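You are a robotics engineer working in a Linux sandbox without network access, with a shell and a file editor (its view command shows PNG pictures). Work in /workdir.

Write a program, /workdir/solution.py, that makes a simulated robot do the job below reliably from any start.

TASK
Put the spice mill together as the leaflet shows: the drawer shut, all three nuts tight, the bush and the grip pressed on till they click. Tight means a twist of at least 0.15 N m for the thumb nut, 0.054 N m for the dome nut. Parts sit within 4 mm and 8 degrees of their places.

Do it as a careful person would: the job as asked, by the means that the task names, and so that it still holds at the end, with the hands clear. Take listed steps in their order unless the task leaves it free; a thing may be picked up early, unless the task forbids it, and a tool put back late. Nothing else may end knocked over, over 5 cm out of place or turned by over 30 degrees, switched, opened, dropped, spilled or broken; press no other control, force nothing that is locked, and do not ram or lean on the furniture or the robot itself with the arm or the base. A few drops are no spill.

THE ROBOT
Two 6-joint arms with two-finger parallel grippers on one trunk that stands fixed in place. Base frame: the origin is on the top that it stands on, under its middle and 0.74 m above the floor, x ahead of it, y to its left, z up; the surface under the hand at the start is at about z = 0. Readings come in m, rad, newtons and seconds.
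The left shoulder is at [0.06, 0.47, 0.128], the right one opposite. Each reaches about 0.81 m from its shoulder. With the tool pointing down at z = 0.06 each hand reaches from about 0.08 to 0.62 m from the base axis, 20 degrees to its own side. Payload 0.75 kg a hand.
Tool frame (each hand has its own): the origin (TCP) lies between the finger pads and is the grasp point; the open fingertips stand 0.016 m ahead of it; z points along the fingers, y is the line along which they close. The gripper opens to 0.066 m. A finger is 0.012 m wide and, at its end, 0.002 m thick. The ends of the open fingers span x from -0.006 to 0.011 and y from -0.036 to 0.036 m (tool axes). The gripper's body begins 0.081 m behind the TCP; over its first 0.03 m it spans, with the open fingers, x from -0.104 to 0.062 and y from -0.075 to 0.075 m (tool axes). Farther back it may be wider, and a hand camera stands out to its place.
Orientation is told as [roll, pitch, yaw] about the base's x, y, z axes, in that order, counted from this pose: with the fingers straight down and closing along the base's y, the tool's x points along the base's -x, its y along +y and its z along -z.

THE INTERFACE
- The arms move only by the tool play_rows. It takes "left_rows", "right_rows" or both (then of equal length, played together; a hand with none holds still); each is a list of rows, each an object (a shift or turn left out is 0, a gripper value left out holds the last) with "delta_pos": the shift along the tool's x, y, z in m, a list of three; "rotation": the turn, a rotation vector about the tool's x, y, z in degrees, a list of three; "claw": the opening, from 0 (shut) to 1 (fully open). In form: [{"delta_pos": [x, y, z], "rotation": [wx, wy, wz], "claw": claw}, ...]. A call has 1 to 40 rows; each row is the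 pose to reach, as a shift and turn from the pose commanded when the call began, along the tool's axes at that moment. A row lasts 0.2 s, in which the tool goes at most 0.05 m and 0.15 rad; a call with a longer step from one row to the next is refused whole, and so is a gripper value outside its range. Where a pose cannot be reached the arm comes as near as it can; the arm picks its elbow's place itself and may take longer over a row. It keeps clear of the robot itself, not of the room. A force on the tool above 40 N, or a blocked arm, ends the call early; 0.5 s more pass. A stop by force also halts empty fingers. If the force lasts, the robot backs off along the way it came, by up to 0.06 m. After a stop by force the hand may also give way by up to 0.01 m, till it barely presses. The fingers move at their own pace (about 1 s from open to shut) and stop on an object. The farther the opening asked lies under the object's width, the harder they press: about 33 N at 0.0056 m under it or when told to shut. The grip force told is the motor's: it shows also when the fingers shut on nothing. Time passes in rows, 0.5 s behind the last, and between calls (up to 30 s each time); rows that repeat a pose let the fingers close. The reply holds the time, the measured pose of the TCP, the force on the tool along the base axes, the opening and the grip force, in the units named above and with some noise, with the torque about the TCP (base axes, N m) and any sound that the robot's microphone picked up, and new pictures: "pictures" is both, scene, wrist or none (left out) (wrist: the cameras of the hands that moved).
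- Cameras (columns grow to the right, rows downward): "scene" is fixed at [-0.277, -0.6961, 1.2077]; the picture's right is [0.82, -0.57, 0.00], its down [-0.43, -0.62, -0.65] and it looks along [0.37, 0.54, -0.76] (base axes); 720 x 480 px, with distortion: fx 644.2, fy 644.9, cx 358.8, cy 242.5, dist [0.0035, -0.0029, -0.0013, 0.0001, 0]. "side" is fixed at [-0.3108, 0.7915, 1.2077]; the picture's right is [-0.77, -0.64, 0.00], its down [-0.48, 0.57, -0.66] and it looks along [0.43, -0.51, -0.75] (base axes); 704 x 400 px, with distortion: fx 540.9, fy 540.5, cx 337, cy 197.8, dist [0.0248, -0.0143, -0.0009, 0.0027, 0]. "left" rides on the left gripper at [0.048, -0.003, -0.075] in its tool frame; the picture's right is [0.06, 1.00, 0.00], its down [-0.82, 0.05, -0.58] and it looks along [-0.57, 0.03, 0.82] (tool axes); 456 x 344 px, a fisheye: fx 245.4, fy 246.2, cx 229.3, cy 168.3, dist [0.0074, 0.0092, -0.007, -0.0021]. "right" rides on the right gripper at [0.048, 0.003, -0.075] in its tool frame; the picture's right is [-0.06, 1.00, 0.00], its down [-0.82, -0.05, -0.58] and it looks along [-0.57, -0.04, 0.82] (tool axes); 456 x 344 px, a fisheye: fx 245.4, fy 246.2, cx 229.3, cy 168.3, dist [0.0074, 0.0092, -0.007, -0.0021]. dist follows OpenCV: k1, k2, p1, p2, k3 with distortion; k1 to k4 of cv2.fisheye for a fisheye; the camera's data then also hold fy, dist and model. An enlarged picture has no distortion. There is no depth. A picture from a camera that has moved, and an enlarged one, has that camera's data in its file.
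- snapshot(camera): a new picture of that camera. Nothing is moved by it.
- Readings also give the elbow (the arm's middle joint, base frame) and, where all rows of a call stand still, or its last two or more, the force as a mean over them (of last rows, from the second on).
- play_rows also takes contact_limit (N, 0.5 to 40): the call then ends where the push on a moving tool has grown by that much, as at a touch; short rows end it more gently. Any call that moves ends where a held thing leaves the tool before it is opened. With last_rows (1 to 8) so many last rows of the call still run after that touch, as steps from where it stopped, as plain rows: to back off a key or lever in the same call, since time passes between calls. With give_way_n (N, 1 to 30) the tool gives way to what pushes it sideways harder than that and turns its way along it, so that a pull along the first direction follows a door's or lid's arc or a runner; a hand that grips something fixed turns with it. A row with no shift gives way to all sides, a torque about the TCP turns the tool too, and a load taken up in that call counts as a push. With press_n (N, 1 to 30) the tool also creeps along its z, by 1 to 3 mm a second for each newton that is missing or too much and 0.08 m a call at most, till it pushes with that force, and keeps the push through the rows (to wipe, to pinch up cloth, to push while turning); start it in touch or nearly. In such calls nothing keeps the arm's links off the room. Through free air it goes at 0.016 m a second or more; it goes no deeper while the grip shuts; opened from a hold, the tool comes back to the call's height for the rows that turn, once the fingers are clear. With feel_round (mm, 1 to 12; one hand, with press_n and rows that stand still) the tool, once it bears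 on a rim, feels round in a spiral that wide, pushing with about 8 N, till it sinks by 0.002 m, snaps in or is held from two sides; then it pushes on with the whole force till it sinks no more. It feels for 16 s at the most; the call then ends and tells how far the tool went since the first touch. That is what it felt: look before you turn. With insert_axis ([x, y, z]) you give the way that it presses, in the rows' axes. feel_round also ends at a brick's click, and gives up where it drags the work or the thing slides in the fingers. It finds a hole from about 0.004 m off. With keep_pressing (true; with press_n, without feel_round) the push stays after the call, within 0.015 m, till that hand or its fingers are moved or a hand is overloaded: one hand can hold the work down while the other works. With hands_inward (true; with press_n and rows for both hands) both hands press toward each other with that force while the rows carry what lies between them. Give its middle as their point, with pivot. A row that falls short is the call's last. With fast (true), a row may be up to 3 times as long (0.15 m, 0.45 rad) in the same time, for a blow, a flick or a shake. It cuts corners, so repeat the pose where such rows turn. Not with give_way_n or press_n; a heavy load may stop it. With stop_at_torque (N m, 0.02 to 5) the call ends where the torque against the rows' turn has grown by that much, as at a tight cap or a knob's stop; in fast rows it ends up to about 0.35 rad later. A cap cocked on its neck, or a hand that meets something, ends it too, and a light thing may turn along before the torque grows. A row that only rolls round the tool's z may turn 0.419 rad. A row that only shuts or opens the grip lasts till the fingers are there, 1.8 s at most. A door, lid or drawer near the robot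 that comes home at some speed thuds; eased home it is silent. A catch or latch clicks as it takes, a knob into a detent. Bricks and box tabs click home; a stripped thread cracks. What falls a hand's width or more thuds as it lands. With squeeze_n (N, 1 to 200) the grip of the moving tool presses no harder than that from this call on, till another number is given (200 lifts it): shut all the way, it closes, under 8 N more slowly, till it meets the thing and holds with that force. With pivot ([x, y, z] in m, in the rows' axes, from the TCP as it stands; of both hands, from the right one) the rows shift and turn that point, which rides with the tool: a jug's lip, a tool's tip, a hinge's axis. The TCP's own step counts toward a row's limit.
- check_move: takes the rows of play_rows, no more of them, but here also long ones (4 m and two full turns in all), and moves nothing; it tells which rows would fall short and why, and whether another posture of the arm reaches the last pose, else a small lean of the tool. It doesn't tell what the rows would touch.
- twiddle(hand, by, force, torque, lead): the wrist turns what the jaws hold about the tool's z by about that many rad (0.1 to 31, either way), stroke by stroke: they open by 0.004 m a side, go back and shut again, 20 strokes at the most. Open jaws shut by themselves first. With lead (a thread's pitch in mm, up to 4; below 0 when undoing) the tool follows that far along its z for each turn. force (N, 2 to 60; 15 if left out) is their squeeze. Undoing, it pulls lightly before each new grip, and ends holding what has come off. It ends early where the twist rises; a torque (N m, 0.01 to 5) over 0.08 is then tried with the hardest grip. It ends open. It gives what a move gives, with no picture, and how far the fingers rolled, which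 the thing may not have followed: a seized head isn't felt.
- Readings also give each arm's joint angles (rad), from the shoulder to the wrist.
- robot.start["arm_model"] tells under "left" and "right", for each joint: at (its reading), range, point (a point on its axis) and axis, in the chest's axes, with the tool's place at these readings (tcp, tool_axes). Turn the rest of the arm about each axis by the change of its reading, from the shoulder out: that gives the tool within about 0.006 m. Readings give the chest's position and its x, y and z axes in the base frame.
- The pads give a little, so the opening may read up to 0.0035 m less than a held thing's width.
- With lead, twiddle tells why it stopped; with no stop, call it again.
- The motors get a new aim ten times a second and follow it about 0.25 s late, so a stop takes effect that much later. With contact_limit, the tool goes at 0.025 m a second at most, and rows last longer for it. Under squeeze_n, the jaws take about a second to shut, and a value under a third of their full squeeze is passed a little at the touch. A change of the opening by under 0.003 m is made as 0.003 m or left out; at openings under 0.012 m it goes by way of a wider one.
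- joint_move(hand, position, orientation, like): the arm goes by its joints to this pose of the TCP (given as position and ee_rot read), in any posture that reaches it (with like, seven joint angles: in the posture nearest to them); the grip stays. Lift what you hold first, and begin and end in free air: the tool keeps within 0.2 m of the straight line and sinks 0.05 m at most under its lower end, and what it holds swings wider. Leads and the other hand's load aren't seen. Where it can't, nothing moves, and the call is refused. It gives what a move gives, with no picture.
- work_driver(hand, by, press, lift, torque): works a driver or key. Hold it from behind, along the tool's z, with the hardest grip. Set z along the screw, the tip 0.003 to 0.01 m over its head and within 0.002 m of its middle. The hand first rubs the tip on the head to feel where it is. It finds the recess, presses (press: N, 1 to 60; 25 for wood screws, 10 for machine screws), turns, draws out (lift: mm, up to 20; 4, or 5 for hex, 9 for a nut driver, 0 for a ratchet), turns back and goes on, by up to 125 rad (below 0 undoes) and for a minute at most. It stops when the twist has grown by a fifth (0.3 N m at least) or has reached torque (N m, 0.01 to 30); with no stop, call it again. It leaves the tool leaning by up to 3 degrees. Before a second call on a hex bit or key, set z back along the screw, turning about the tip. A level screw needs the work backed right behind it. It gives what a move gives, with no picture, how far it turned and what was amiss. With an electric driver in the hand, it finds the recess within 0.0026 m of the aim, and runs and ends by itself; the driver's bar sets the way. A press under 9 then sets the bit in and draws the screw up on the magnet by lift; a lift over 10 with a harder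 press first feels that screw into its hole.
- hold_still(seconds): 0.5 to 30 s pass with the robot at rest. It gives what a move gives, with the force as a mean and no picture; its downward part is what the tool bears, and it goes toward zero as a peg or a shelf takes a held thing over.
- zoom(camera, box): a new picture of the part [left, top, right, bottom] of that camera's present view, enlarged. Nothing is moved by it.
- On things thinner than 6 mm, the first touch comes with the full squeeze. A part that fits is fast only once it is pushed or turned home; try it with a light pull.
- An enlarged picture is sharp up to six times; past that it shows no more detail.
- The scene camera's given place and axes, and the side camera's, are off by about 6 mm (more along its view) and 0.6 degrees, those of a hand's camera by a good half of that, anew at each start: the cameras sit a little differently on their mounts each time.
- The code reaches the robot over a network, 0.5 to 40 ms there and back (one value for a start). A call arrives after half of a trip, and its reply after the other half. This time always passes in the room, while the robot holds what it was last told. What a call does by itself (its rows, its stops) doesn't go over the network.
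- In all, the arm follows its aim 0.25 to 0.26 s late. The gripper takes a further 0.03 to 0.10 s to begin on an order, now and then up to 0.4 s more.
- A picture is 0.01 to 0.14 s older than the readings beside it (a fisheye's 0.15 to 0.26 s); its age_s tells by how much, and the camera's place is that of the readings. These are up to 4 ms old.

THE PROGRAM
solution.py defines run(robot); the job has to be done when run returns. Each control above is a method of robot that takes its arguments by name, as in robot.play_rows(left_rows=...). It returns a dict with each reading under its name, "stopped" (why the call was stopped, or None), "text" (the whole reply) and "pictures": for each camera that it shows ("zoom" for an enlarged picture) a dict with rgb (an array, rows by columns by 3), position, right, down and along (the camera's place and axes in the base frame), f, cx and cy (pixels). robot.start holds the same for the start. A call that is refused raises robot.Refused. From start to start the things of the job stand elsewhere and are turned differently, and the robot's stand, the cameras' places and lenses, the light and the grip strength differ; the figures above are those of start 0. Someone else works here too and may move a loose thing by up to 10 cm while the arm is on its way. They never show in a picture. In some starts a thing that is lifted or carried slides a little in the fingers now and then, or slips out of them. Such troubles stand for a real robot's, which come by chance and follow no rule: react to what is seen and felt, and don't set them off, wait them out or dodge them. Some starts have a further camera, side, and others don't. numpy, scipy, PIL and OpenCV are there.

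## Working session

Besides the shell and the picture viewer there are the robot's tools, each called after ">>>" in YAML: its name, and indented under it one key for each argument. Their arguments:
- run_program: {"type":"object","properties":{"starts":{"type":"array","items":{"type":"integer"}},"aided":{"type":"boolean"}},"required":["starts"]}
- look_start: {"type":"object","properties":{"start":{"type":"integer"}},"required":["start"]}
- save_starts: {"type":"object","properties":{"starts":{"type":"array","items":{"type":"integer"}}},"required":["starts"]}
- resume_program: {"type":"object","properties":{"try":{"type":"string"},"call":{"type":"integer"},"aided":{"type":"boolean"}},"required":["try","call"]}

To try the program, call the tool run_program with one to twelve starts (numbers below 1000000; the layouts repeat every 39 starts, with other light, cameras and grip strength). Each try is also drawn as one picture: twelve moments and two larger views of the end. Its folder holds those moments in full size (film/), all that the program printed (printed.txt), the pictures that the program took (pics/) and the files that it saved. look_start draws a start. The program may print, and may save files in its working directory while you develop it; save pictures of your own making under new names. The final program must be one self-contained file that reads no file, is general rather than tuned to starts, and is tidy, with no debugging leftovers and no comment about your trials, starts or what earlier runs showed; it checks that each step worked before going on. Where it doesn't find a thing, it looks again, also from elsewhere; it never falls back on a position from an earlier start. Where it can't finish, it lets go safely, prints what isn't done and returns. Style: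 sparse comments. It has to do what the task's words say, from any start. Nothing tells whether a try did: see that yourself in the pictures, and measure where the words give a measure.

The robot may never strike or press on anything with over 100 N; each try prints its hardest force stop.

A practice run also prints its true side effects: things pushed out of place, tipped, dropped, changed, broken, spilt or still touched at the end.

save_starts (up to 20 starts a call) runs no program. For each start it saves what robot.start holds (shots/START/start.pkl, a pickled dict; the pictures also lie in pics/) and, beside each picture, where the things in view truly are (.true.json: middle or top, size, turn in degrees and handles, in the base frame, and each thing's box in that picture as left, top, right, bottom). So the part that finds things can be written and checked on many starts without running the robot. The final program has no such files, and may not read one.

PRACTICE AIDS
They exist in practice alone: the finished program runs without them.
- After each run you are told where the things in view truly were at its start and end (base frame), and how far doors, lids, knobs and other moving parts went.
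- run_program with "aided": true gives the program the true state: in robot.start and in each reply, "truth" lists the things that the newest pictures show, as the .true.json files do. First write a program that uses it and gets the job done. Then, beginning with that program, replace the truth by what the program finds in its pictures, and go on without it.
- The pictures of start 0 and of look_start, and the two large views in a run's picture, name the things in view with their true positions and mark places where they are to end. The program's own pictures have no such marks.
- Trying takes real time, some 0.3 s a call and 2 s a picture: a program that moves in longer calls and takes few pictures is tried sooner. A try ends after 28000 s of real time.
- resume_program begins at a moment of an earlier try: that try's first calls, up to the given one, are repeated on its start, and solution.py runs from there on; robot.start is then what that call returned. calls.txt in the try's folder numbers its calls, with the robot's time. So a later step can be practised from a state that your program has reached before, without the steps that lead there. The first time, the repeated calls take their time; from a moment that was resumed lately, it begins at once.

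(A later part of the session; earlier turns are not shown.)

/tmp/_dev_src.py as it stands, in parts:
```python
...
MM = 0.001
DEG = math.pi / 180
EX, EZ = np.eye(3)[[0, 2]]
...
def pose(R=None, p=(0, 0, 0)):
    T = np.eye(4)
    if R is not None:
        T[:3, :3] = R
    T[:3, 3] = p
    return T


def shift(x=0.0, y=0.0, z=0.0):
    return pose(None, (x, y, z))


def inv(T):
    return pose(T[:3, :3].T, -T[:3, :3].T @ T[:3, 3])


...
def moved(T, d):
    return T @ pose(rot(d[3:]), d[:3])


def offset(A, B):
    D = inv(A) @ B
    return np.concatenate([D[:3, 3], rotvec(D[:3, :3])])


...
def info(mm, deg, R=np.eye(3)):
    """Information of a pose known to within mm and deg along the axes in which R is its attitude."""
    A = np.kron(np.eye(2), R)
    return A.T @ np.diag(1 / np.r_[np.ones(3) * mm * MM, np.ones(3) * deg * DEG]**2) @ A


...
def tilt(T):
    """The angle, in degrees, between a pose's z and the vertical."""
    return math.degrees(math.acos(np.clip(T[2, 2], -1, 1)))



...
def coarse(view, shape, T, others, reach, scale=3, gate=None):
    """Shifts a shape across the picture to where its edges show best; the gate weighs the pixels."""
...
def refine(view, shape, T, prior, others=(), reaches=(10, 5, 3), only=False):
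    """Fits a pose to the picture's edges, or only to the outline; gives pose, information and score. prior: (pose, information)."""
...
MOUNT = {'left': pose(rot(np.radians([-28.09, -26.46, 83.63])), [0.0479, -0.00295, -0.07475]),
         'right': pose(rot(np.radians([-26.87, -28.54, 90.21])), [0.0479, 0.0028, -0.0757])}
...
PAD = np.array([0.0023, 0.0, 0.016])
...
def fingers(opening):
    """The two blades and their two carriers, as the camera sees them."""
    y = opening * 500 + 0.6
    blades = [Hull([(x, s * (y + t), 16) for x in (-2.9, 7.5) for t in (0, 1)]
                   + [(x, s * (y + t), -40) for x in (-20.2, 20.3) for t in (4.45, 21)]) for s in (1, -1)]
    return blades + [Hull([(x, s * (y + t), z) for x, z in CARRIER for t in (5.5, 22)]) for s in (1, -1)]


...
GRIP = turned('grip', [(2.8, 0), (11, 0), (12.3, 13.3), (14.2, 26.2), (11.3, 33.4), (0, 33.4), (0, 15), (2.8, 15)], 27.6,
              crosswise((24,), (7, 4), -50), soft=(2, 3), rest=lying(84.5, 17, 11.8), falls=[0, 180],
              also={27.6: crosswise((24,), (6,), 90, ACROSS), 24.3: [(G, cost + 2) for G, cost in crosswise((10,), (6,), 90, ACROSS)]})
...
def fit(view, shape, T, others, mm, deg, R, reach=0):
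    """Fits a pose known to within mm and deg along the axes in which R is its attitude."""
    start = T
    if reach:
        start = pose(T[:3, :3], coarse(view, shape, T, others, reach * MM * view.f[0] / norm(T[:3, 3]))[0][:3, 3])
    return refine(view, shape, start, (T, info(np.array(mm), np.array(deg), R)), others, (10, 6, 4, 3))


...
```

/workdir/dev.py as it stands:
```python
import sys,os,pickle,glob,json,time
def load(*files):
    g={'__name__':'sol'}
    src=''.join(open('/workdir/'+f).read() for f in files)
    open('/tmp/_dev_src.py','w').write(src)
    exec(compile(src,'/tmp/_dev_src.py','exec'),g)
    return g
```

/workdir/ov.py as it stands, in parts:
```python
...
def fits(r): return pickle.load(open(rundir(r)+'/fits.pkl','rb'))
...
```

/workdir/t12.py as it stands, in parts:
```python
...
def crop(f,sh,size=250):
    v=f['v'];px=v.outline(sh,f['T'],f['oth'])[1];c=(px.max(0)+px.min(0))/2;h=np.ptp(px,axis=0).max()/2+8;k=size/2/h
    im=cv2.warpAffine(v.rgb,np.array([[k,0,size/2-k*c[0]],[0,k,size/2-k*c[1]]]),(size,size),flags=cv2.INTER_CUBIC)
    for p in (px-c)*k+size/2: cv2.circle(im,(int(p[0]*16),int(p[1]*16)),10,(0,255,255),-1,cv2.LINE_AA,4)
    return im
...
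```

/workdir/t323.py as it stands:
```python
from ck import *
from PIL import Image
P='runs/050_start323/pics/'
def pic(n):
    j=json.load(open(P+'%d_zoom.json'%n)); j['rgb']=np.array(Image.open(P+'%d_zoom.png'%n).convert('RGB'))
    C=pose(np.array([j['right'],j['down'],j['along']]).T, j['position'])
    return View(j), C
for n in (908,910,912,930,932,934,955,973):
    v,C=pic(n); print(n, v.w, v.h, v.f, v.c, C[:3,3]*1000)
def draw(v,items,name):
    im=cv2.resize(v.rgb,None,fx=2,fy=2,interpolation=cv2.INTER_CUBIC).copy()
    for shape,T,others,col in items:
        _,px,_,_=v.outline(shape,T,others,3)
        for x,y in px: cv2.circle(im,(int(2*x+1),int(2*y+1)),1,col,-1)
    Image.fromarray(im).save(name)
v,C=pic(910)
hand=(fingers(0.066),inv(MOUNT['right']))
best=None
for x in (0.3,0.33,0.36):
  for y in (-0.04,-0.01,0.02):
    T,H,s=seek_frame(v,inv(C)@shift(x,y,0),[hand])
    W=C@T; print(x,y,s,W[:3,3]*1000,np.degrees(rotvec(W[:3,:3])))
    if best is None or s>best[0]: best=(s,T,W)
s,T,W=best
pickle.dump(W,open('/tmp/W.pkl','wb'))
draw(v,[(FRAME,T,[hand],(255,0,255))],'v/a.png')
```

View /workdir/v/x.png

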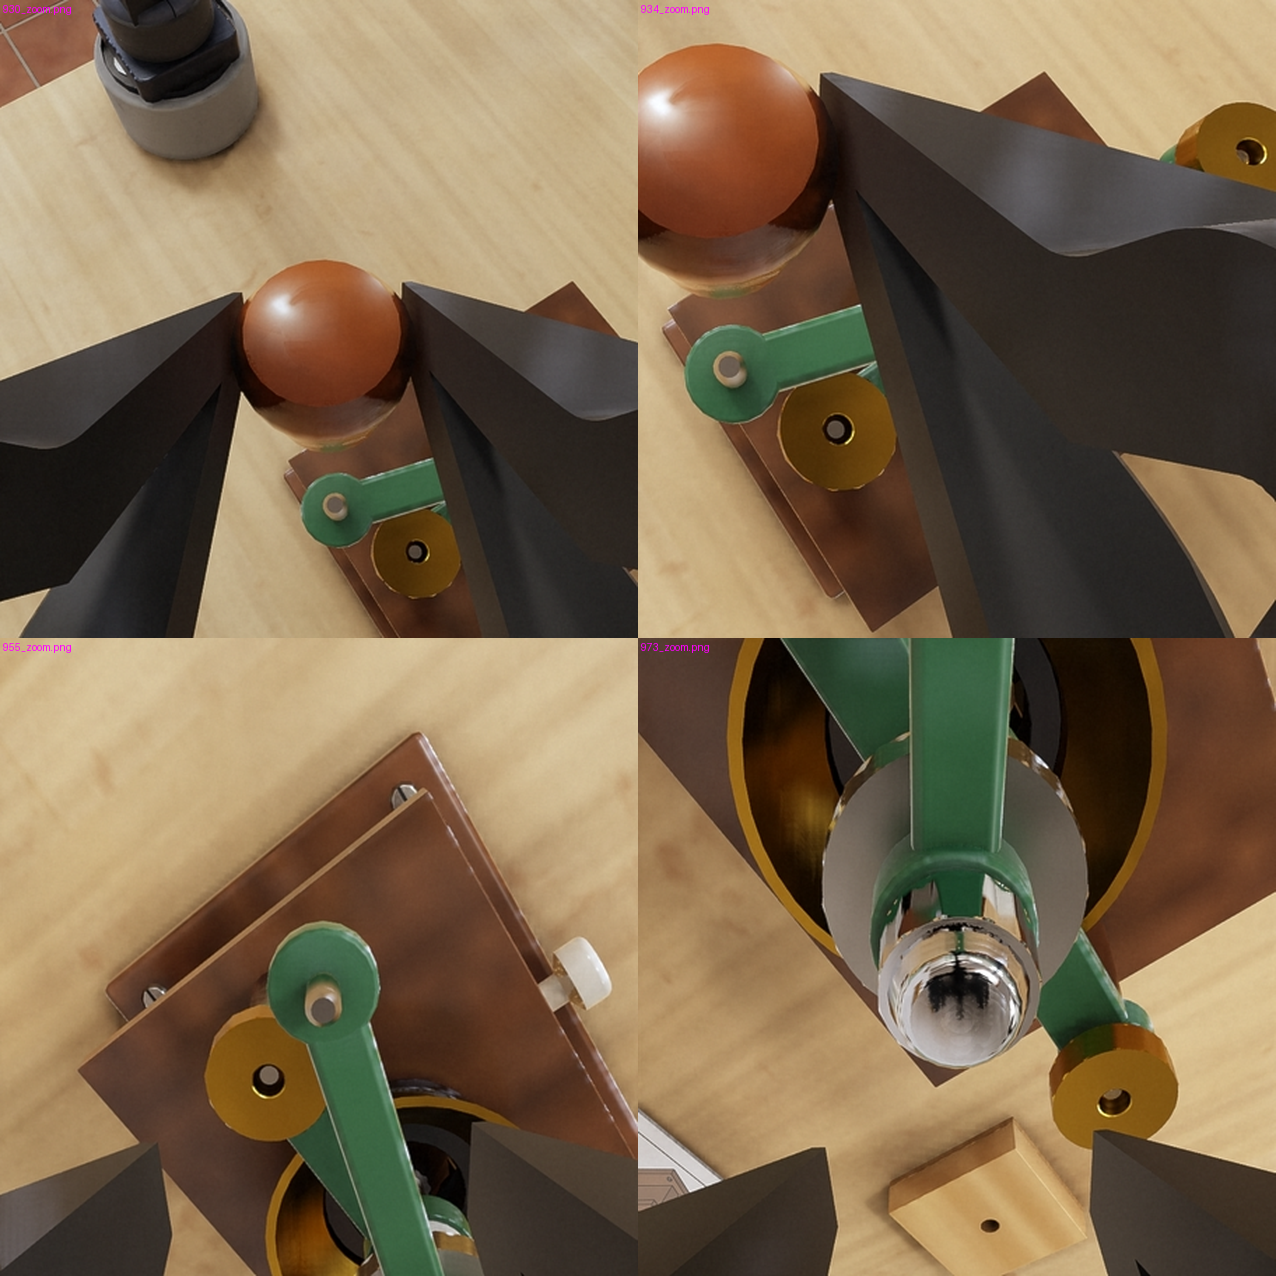

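```bash
cd /workdir && cat > t323c.py <<'EOF'
__name__='x'
exec(open('t323b.py').read())
v0,C=pic(930); v1,_=pic(932)
mount=MOUNT['right']; Tt=C@inv(mount); print('tool',Tt[:3,3]*1000,'z',Tt[:3,2],'x',Tt[:3,0],'tilt',180-tilt(Tt))
op=0.0265
# camera mount from the fingers
def see(view,op):
    shape, nominal = fingers(op), inv(mount); blades, carriers, fits = shape[:2], shape[2:], []
    for dz in np.arange(-12, 13, 4) * MM:
        T0 = shift(z=-dz) @ nominal
        T = pose(T0[:3, :3], coarse(view, blades, T0, [(carriers, T0)], 45, 2)[0][:3, 3])
        fits.append(refine(view, blades, T, (nominal, info(6, 0.4)), [(carriers, T)], (6, 3, 2), only=True))
    return max(fits,key=lambda f:f[2])
T,_,s=see(v0,op); print('fingers',s,offset(mount,inv(T))*[1000,1000,1000,57,57,57]); mount=inv(T)
oth=[(fingers(op),inv(mount))]; kind=GRIP
def check(G):
    before, axes, pads = inv(G @ mount), inv(G)[:3, :3], inv(mount) @ shift(*PAD - 0.004 * EZ)
    def best(view,poses, mm, deg):
        if len(poses) > 5:
            poses = sorted(poses, key=lambda T: -coarse(view, kind.shape, T, oth, 3)[1])[:3]
        return max((fit(view, kind.shape, T, oth, mm, deg, axes)[::2] for T in poses), key=lambda f: f[1])
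    def slid(T, xs, zs, rolls, pitches):
        moves = itertools.product(xs, [0], zs, rolls, pitches, [0])
        return [moved(pads, np.array(d) * np.repeat([MM, DEG], 3)) @ inv(pads) @ T for d in moves]
    six=lambda U:(offset(pads,U@inv(before)@pads)*[1000,1000,1000,57.3,57.3,57.3]).round(1)
    mm, deg = (1.5, 0.5, 1.5), (1, 4, 1)
    T, score = best(v0,[before], (1, 0.5, 0.4), (1, 3, 1)); print('  first %.3f'%score,six(T))
    U, other = best(v0,slid(T, (-3, 0, 3), (0, 2, 4, 7), [0], range(-18, 19, 6)), mm, deg); print('  slid  %.3f'%other,six(U))
    V, third = best(v1,slid(before, (-4, 0, 4), (0, 4, 8), [0], range(-90, 91, 5)), mm, deg); print('  wide  %.3f'%third,six(V))
    return before,T,U,V
for gi,g in enumerate(GRIP.grasps):
    lean=180-tilt(g.T); sgn=np.sign(g.T[0,2])
    if abs(lean-(180-tilt(Tt)))<9:
        print(gi,'lean',lean*sgn,g.T[:3,3]*1000)
        b,T,U,V=check(g.T)
        draw(v0,[(kind.shape,b,oth,(0,255,255)),(kind.shape,T,oth,(255,255,0)),(kind.shape,U,oth,(255,0,255)),(kind.shape,V,oth,(0,255,0))],'v/h%d.png'%gi)
EOF
python3 t323c.py
```

```text
tool [303.72 -72.45 263.69] z [-0.67  0.45 -0.59] x [-0.51  0.3   0.8 ] tilt 53.64922095207339
fingers 0.5301286766411293 [-0.46  3.    2.66  0.21 -0.08  0.24]
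2 lean -59.999999999999986 [ 8.94  0.   26.51]
  first 0.130 [ 0.5 -0.2  1.  -0.1 -2.6 -0.2]
  slid  0.186 [-3.5 -0.5  8.  -0.4 16.2 -0.5]
  wide  0.203 [-1.2  0.2 -0.8  0.1 20.6  0.1]
3 lean -59.999999999999986 [11.54  0.   28.01]
  first 0.128 [-0.  -0.3 -0.3 -0.2  0.8 -0.3]
  slid  0.182 [-4.4 -0.5  4.9 -0.3 14.6 -0.5]
  wide  0.164 [-3.9 -0.3 -0.1 -0.2 24.9 -0.2]
4 lean -50.0 [ 8.37  0.   28.02]
  first 0.179 [ 0.8 -0.3  0.9 -0.1 -2.7 -0.1]
  slid  0.197 [-2.3 -0.3  0.1 -0.1 10.3 -0.1]
  wide  0.129 [-1.7  0.1 -0.2  0.  15.8  0. ]
5 lean -50.0 [10.67  0.   29.95]
  first 0.182 [-0.4 -0.4 -0.4 -0.2  1.2 -0.2]
  slid  0.175 [-3.7 -0.3 -0.6 -0.2 13.7 -0.1]
  wide  0.164 [-3.9 -0.3 -0.1 -0.2 14.9 -0.2]
12 lean 50.0 [-5.42  0.   31.55]
  first 0.071 [ 0.1  0.3 -0.7  0.2 -2.  -0.3]
  slid  0.113 [-3.8 -0.2  1.1 -0.1  4.5  0.2]
  wide  0.244 [-4.4 -0.1  1.3  0.  90.9  0.3]
13 lean 50.0 [-7.71  0.   33.48]
  first 0.075 [ 0.3 -0.2 -0.  -0.1 -0.2  0.2]
  slid  0.112 [-3.3 -0.4  0.2 -0.2 12.9  0.3]
  wide  0.164 [ -3.9  -0.3  -0.1  -0.3 -85.1   0. ]
14 lean 59.999999999999986 [-6.64  0.   30.49]
  first 0.093 [ 0.1  0.5  0.2  0.2  0.5 -0.4]
  slid  0.105 [-2.5  0.8 -0.7  0.4  4.8 -0.7]
  wide  0.231 [-6.  -0.1  1.7  0.1 78.   0.4]
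15 lean 59.999999999999986 [-9.24  0.   31.99]
  first 0.080 [-0.2  0.2 -0.1  0.1 -0.1 -0.2]
  slid  0.105 [-3.6 -0.3  0.1 -0.1  0.7  0.2]
  wide  0.183 [ -4.   -0.2  -0.3  -0.2 -65.7   0.1]
```

```bash
cd /workdir && python3 - <<'EOF'
from PIL import Image
ims=[Image.open('v/h%d.png'%i).crop((290,330,630,690)).resize((680,720),Image.LANCZOS) for i in (4,2)]
o=Image.new('RGB',(1360,720)); [o.paste(m,(680*i,0)) for i,m in enumerate(ims)]; o.save('v/x.png')
EOF
```

```text
(no output)
```

View /workdir/v/x.png

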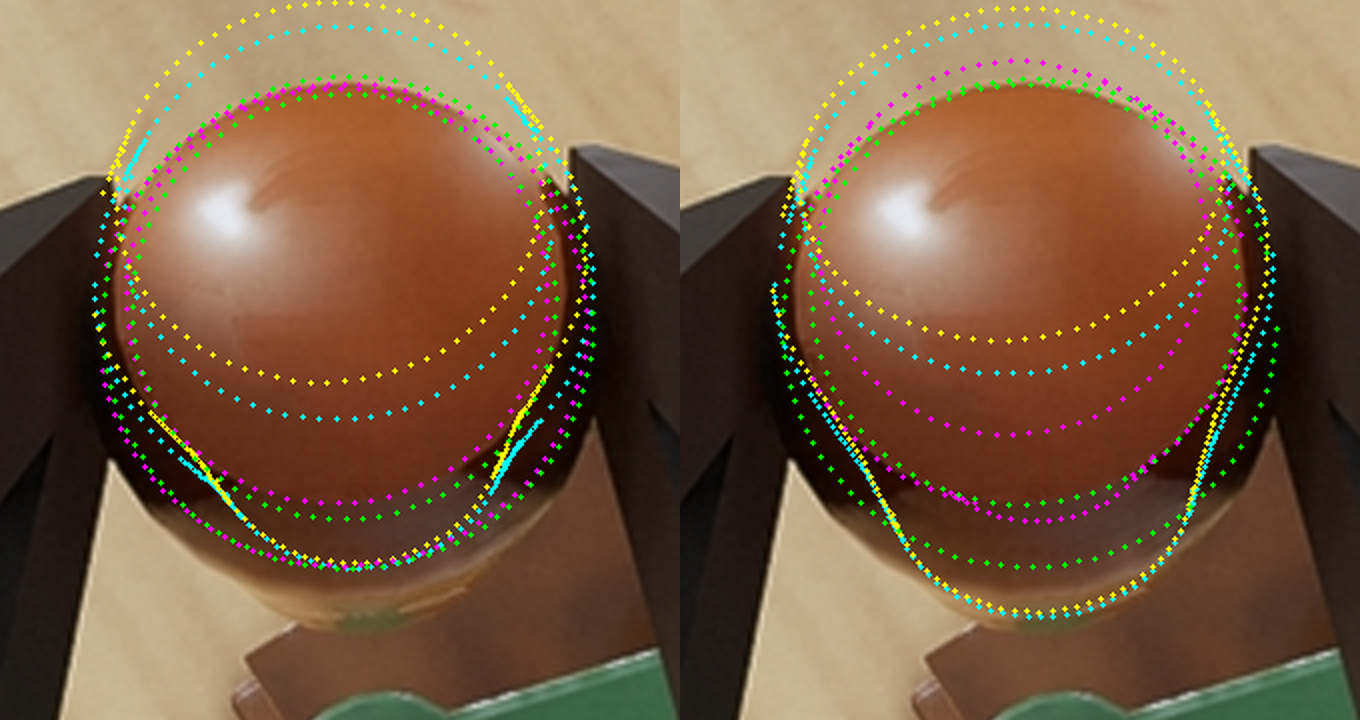

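```bash
cd /workdir && cat > t323d.py <<'EOF'
exec(open('t323c.py').read().split('for gi,g in')[0])
G=GRIP.grasps[4].T
before, axes, pads = inv(G @ mount), inv(G)[:3, :3], inv(mount) @ shift(*PAD - 0.004 * EZ)
six=lambda U:(offset(pads,U@inv(before)@pads)*[1000,1000,1000,57.3,57.3,57.3]).round(1)
res=[]
for x,z,p in itertools.product(range(-9,4,2),range(-6,9,2),range(-18,25,6)):
    T=moved(pads,np.array([x,0,z,0,p,0])*np.repeat([MM,DEG],3))@inv(pads)@before
    c=coarse(v0,kind.shape,T,oth,3)[1]
    U,_,s=fit(v0,kind.shape,T,oth,(1.5,.5,1.5),(1,4,1),axes); res.append((s,c,(x,z,p),U))
res.sort(key=lambda r:-r[0])
for s,c,g,U in res[:14]: print('%.3f c=%.3f'%(s,c),g,six(U), 'bottom off',((inv(before)@U)[:3,3]*1000).round(1))
res2=sorted(res,key=lambda r:-r[1])
print()
for s,c,g,U in res2[:8]: print('%.3f c=%.3f'%(s,c),g,six(U))
draw(v0,[(kind.shape,res[0][3],oth,(0,255,255))],'v/h0.png')
draw(v0,[(kind.shape,res2[0][3],oth,(0,255,255))],'v/h1.png')
ims=[Image.open('v/h%d.png'%i).crop((290,330,630,690)).resize((510,540),Image.LANCZOS) for i in (0,1)]
o=Image.new('RGB',(1020,540)); [o.paste(m,(510*i,0)) for i,m in enumerate(ims)]; o.save('v/x.png')
EOF
python3 t323d.py
```

```text
tool [303.72 -72.45 263.69] z [-0.67  0.45 -0.59] x [-0.51  0.3   0.8 ] tilt 53.64922095207339
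fingers 0.5301286766411293 [-0.46  3.    2.66  0.21 -0.08  0.24]
0.363 c=0.358 (-1, -6, 0) [-1.1 -0.  -6.   0.1 -0.2  0.1] bottom off [ 5.4 -0.1  3. ]
0.351 c=0.301 (-1, -6, -6) [-1.1  0.  -6.1 -0.  -0.8 -0.1] bottom off [5.7 0.1 3.1]
0.342 c=0.301 (-3, -6, 0) [-1.2 -0.  -5.8  0.1 -0.3  0.1] bottom off [ 5.4 -0.1  2.9]
0.332 c=0.356 (-3, -4, 0) [-1.3 -0.  -5.7  0.1 -0.3  0.1] bottom off [ 5.3 -0.1  2.7]
0.331 c=0.337 (-1, -4, 0) [-1.2 -0.  -5.6  0.   0.4  0. ] bottom off [ 4.9 -0.   2.7]
0.329 c=0.309 (-3, -4, -6) [-1.3 -0.  -5.8  0.1 -0.6  0.1] bottom off [ 5.5 -0.1  2.8]
0.292 c=0.340 (-3, -2, 0) [-1.4 -0.1 -5.4  0.1 -0.2  0.1] bottom off [ 5.1 -0.1  2.4]
0.257 c=0.368 (-1, -6, 6) [-0.7 -0.  -5.6 -0.   4.5 -0. ] bottom off [3. 0. 3.]
0.248 c=0.366 (-1, -6, 12) [-0.1  0.1 -5.9  0.   9.2  0. ] bottom off [1.  0.  3.7]
0.236 c=0.302 (-3, -6, -6) [-1.3  0.1 -6.2 -0.  -3.1 -0. ] bottom off [6.8 0.1 3.1]
0.232 c=0.306 (-3, 8, 0) [-4.4 -0.5  8.2 -0.3  3.2 -0.3] bottom off [-4.7 -0.3 -8.7]
0.221 c=0.381 (-1, -2, 12) [-1.5  0.2 -1.3  0.1 10.1  0.1] bottom off [-1.9  0.1 -0.4]
0.219 c=0.367 (-1, -4, 6) [-0.7 -0.  -5.  -0.   6.1 -0. ] bottom off [ 1.9 -0.   2.5]
0.218 c=0.248 (1, 0, 0) [ 1.3 -0.4  0.5 -0.2  0.3 -0.2] bottom off [-1.3 -0.3  0.6]

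0.221 c=0.381 (-1, -2, 12) [-1.5  0.2 -1.3  0.1 10.1  0.1]
0.169 c=0.381 (-1, -4, 12) [-0.5 -0.  -4.7 -0.  10.  -0. ]
0.140 c=0.379 (-3, 0, 12) [-1.8  0.5 -1.6  0.3 13.   0.3]
0.174 c=0.375 (-3, 2, 12) [-2.7 -0.2  1.4 -0.1 12.3 -0.1]
0.185 c=0.371 (-1, -2, 6) [-1.5  0.3 -2.2  0.2  7.   0.2]
0.165 c=0.369 (-1, 0, 12) [-1.8  0.1 -0.5  0.  11.4  0. ]
0.257 c=0.368 (-1, -6, 6) [-0.7 -0.  -5.6 -0.   4.5 -0. ]
0.202 c=0.368 (1, -6, 6) [-0.2  0.  -5.9 -0.   6.9 -0. ]
```

View /workdir/v/x.png

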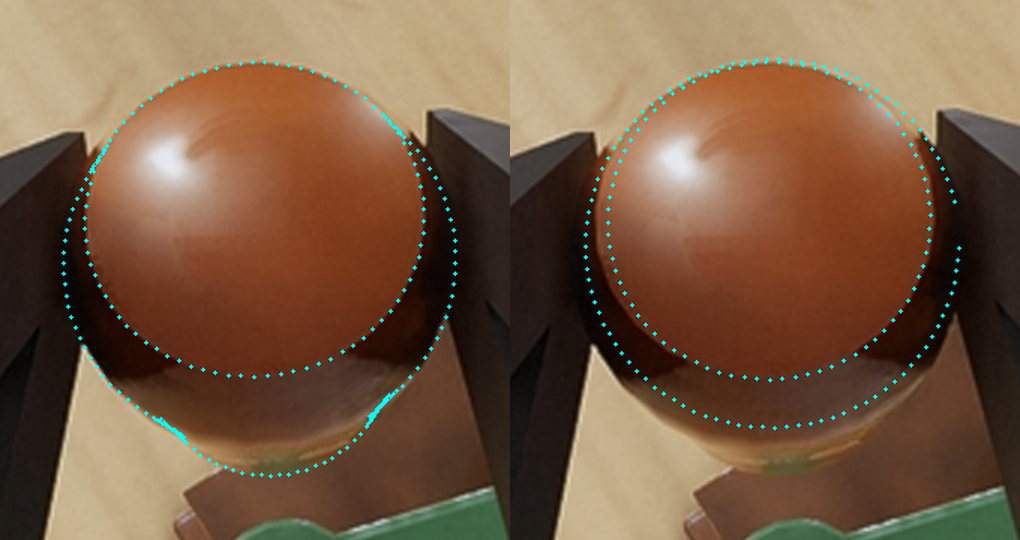

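```bash
cd /workdir && cat exp/dev.py exp/log.py && ls exp && ls runs/049_start249 && head -5 runs/049_start249/calls.txt && wc -l runs/049_start249/calls.txt && grep -l 'hold?' runs/*/trace.txt | wc -l && grep -l -i 'check_hold' t*.py; nproc
```

```text
@hook(Finder, 'identify')
def _(old, self, arm, P, least):
    p = old(self, arm, P, least)
    say('  blob', P.mean(0)[:2] * 1000, *([p.kind.name, p.middle * 1000] if p else []))
    return p
@hook(Finder, 'look')
def _(old, self, arm, least):
    old(self, arm, least); say('  look', arm.side, [k.name[:3] for k in self.missing()])
@hook(Hands, 'check_hold')
def _(old, self, arm, *a, **k):
    G0 = arm.grasp
    s = old(self, arm, *a, **k)
    say('  hold', 'open', arm.opening * 1000, six(offset(inv(G0), inv(arm.grasp))))
    return s
@hook(Hands, 'plan')
def _(old, self, part, *a, **k):
    t = time.process_time(); p = old(self, part, *a, **k)
    w = p[1]; say('  plan', p[0].kind.name, '%.1fs' % (time.process_time() - t), w.arm.side, 'final' if p[2] else 'relay', w.cost, w.start[:2, 3] * 1000, w.goal[:2, 3] * 1000, 'lean', [round(math.degrees(math.acos(min(1, -(T @ w.grasp.T)[2, 2])))) for T in (w.start, w.goal)])
    return p
@hook(Hands, 'feed')
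def _(old, self, arm, goal, *a, **k):
    n = ROBOT[0].n; d = old(self, arm, goal, *a, **k)
    say('  feed', ROBOT[0].n - n, 'left', d * 1000, six(offset(goal, self.place(arm.held))), 'F', arm.force)
    return d
@hook(Hands, 'enter')
def _(old, self, arm, mouth, *a, **k):
    say('  enter', mouth[:3, 3] * 1000)
    return old(self, arm, mouth, *a, **k)
@hook(Scene, 'sight_frame')
def _(old, self, arm, p):
    T = old(self, arm, p); say('  frame', list(FITS.values())[-1][4], (apply(T, p) - p) * 1000, six(offset(np.eye(4), T))[3:]); return T
@hook(Scene, 'sight_spindle')
def _(old, self, arm, *a):
    s = old(self, arm, *a); say('  tip', list(FITS.values())[-1][4], self.tip * 1000, self.square.argmax(), [t['yaw'] % 90 for t in ROBOT[0].truth if t['name'] == 'grinding spindle']); return s
@hook(Hands, 'release')
def _(old, self, arm, *a, **k):
    part = arm.held; old(self, arm, *a, **k)
    v = arm.zoom([part.middle], 0.07)
    FITS[(v.pic['n'], 0)] = (v.pic, part.kind.shape, inv(arm.camera) @ part.T, self.bodies(arm, part.middle, part), 0, None, None)
    true_of(self, v.pic, part.kind, part.middle); say('       mine', part.middle * 1000)
@hook(Arm, 'roll')
def _(old, self, *a, **k):
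    ok = old(self, *a, **k)
    if 'squeeze_n' in k: say('  roll', ok, self.wound, 'M', self.torque[2], 'F', self.force, 'tip', apply(self.T, PAD * [0, 0, 1]) * 1000, self.opening * 1000)
    return ok
@hook(Job, 'let_go')
def _(old, self):
    arm, nut = self.nut; old(self); peek(self, arm, nut.T, nut.kind)
@hook(Hands, 'press')
def _(old, self, part, *a):
    ok = old(self, part, *a); peek(self, min(self.arms, key=lambda a: norm(a.T[:2, 3])), part.T, part.kind); return ok
@hook(Arm, 'take')
def _(old, self, reply):
    old(self, reply)
    if getattr(self, 'carrying', None) and reply[self.side + '_gripper_force'] < 8: say('  SLACK', reply[self.side + '_gripper_force'], self.opening * 1000, self.T[:3, 3] * 1000)
def true_of(self, pic, kind, near):
    for t in pic['truth'] or []:
        if TRUE_NAMES.get(t['name'], [0])[0] is kind and norm(apply(inv(self.W), t['centre']) - near) < 0.08:
            say('  TRUE', t['name'], apply(inv(self.W), t['centre']) * 1000, t['yaw'], t['tilt'], t['foot_top_z'], {k: v for k, v in t.items() if k not in ('name', 'centre', 'yaw', 'tilt', 'foot_top_z', 'size', 'box')} or '')
def peek(self, arm, goal, kind):
    v = arm.zoom([goal[:3, 3]])
    FITS[(v.pic['n'], 0)] = (v.pic, kind.shape, inv(arm.camera) @ goal, [arm.hand()], 0, None, None)
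    true_of(self, v.pic, kind, goal[:3, 3])
@hook(Scene, 'settle_in')
def _(old, job):
    old(job)
    m = inv(job.origin)[:3, 3]; job.W = shift(round((m[0] - 0.035) / 0.05) * 0.05 + 0.035, round(m[1] / 0.05) * 0.05)
    say('mill', job.W[:2, 3], six(offset(job.W, inv(job.origin))))
@hook(Finder, 'survey')
def _(old, job):
    old(job)
    for p in true_parts(ROBOT[0].start.get('truth') or [], job.W):
        d = min([norm(p.middle - q.middle) for q in job.parts if q.kind is p.kind] or [1])
        if d > 0.006: say('MISPLACED', p.kind.name, d)
def run(robot):
    ROBOT[0] = robot = Proxy(robot)
    try:
        job, begin = (restore(RESUME[0]), int(RESUME[1])) if RESUME else (Job(robot), 0)
        if AFTER:
            for a in job.arms: a.take(robot.start); a.hold()
            exec(AFTER, globals(), dict(job=job))
        for i, name in list(enumerate(Job.STEPS))[begin:]:
            if i: checkpoint(job, '%d' % i, name)
            job.attempt(getattr(job, name))
            if name == LAST: break
        checkpoint(job, 'end', 'DONE')
    except Exception:
        say('FAILED', traceback.format_exc()[-700:])
    dump()


import pickle, time, sys, types, traceback, base64, zlib, io
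LOG, FITS, NOTE = [], {}, ['']
class Proxy:
    def __init__(self, robot, n=0):
        self.r, self.n, self.start, self.Refused, self.truth, self.t = robot, n, robot.start, robot.Refused, None, robot.start['t']
    def __getattr__(self, name):
        def call(**k):
            out = getattr(self.r, name)(**k)
            self.n += 1
            self.t = out.get('t', self.t)
            if out.get('truth'): self.truth = out['truth']
            for p in (out.get('pictures') or {}).values():
                p['n'], p['truth'] = self.n, out.get('truth')
            if out.get('stopped'): say('STOP', name, out['stopped'])
            for line in out['text'].split('\n'):
                if 'sound' in line or 'heard' in line: say('   ', line)
            LOG.append(dict(tag='call', n=self.n, name=name, text=out['text'], args={a: b for a, b in k.items() if 'rows' not in a}))
            return out
        return call
ROBOT = [None]
def say(*a):
    with np.printoptions(precision=2, suppress=True, linewidth=200):
        line = '%d ' % ROBOT[0].n + ' '.join(('%.2f' % x if isinstance(x, float) else str(x)) for x in a)
    with open('trace.txt', 'a') as f: f.write(line + '\n')
def six(d): return np.r_[d[:3] / MM, d[3:] / DEG]
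def hook(cls, name):
    def deco(f):
        old = getattr(cls, name)
        setattr(cls, name, lambda *a, **k: f(old, *a, **k))
    return deco
@hook(Arm, 'send')
def _(old, self, aims, *a, **k):
    before = self.read.copy()
    ok = old(self, aims, *a, **k)
    LOG.append(dict(tag='move', n=ROBOT[0].n, side=self.side, before=before, read=self.read.copy(), sent=self.sent.copy(), t=ROBOT[0].t, f=self.force, tq=self.torque, opening=self.opening,
                    stopped=self.stopped, zero=self.zero.copy(), T=self.T, held=self.held and (self.held.kind.name, self.T @ inv(self.grasp))))
    return ok
@hook(Arm, 'settle')
def _(old, self, T, point=PAD, *a, **k):
    n, e0 = ROBOT[0].n, self.error(T, point)[0] / MM
    ok = old(self, T, point, *a, **k)
    say('  settle', ok, ROBOT[0].n - n, e0, '->', six(np.r_[self.error(T, point)]))
    return ok
@hook(View, '__init__')
def _(old, self, pic):
    old(self, pic); self.pic = pic
_refine = refine
def refine(view, shape, T, prior, others=(), *a, **k):
    out = _refine(view, shape, T, prior, others, *a, **k)
    key = (view.pic['n'], id(shape) if not k.get('only') else 0)
    if key not in FITS or out[2] > FITS[key][4] :
        FITS[key] = (view.pic, shape, out[0], others, out[2], prior, T)
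    return out
_mod = types.ModuleType('sol'); sys.modules['sol'] = _mod
def register():
    for k, v in list(globals().items()):
        if isinstance(v, type) and v.__module__ == globals().get('__name__'):
            v.__module__ = 'sol'; setattr(_mod, k, v)
def shared():
    return [ROBOT[0], *KINDS, *FRAME_BLOCKS, *FIXTURES]
class Pk(pickle.Pickler):
    def persistent_id(self, o):
        return next((i for i, s in enumerate(self.S) if o is s), None) if isinstance(o, (Proxy, Kind, Block)) else None
class Up(pickle.Unpickler):
    def persistent_load(self, i): return shared()[i]
def checkpoint(job, name, title=''):
    register()
    for a in job.arms: a.wide.maps = {}; a.wide.smooth = a.wide.log = None
    f = io.BytesIO(); p = Pk(f); p.S = shared(); p.dump(job)
    pickle.dump((ROBOT[0].n, f.getvalue()), open('ck_%s.pkl' % name, 'wb'))
    say('==', name, title, 't', ROBOT[0].t)
def restore(path):
    register()
    n, blob = pickle.load(open(path, 'rb'))
    ROBOT[0].n = n
    job = Up(io.BytesIO(blob)).load()
    return job
def dump():
    register()
    pickle.dump(LOG, open('log.pkl', 'wb'))
    pickle.dump(FITS, open('fits.pkl', 'wb'))
TRUE_NAMES = {'mill drawer': (DRAWER, -0.0288), 'grinding spindle': (SPINDLE, 0), 'grinding ring': (RING, 0), 'brass hopper': (HOPPER, 0), 'mill bridge': (BRIDGE, 0),
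              'thumb nut': (THUMB_NUT, 0), 'nylon bush': (BUSH, 0), 'spacer': (SPACER, 0), 'notched collar': (COLLAR, 0), 'mill crank': (CRANK, -0.039),
              'dome nut': (DOME_NUT, 0), 'crank grip': (GRIP, 0), 'spindle block': (WOOD, 0)}
dev.py
drop.py
e1.py
e10.py
e11.py
e12.py
e13.py
e2.py
e3.py
e4.py
e5.py
e6.py
e7.py
e8.py
e9.py
log.py
mills.py
things.py
truth.py
calls.txt
ck_1.pkl
ck_2.pkl
ck_3.pkl
ck_4.pkl
ck_5.pkl
ck_6.pkl
ck_7.pkl
ck_end.pkl
film
film.png
fits.pkl
log.pkl
pics
printed.txt
solution.py
trace.txt
1 0.8 s joint_move
2 1.5 s joint_move
3 4.1 s play_rows
4 5.1 s hold_still
5 5.2 s snapshot
1299 runs/049_start249/calls.txt
80
2
```

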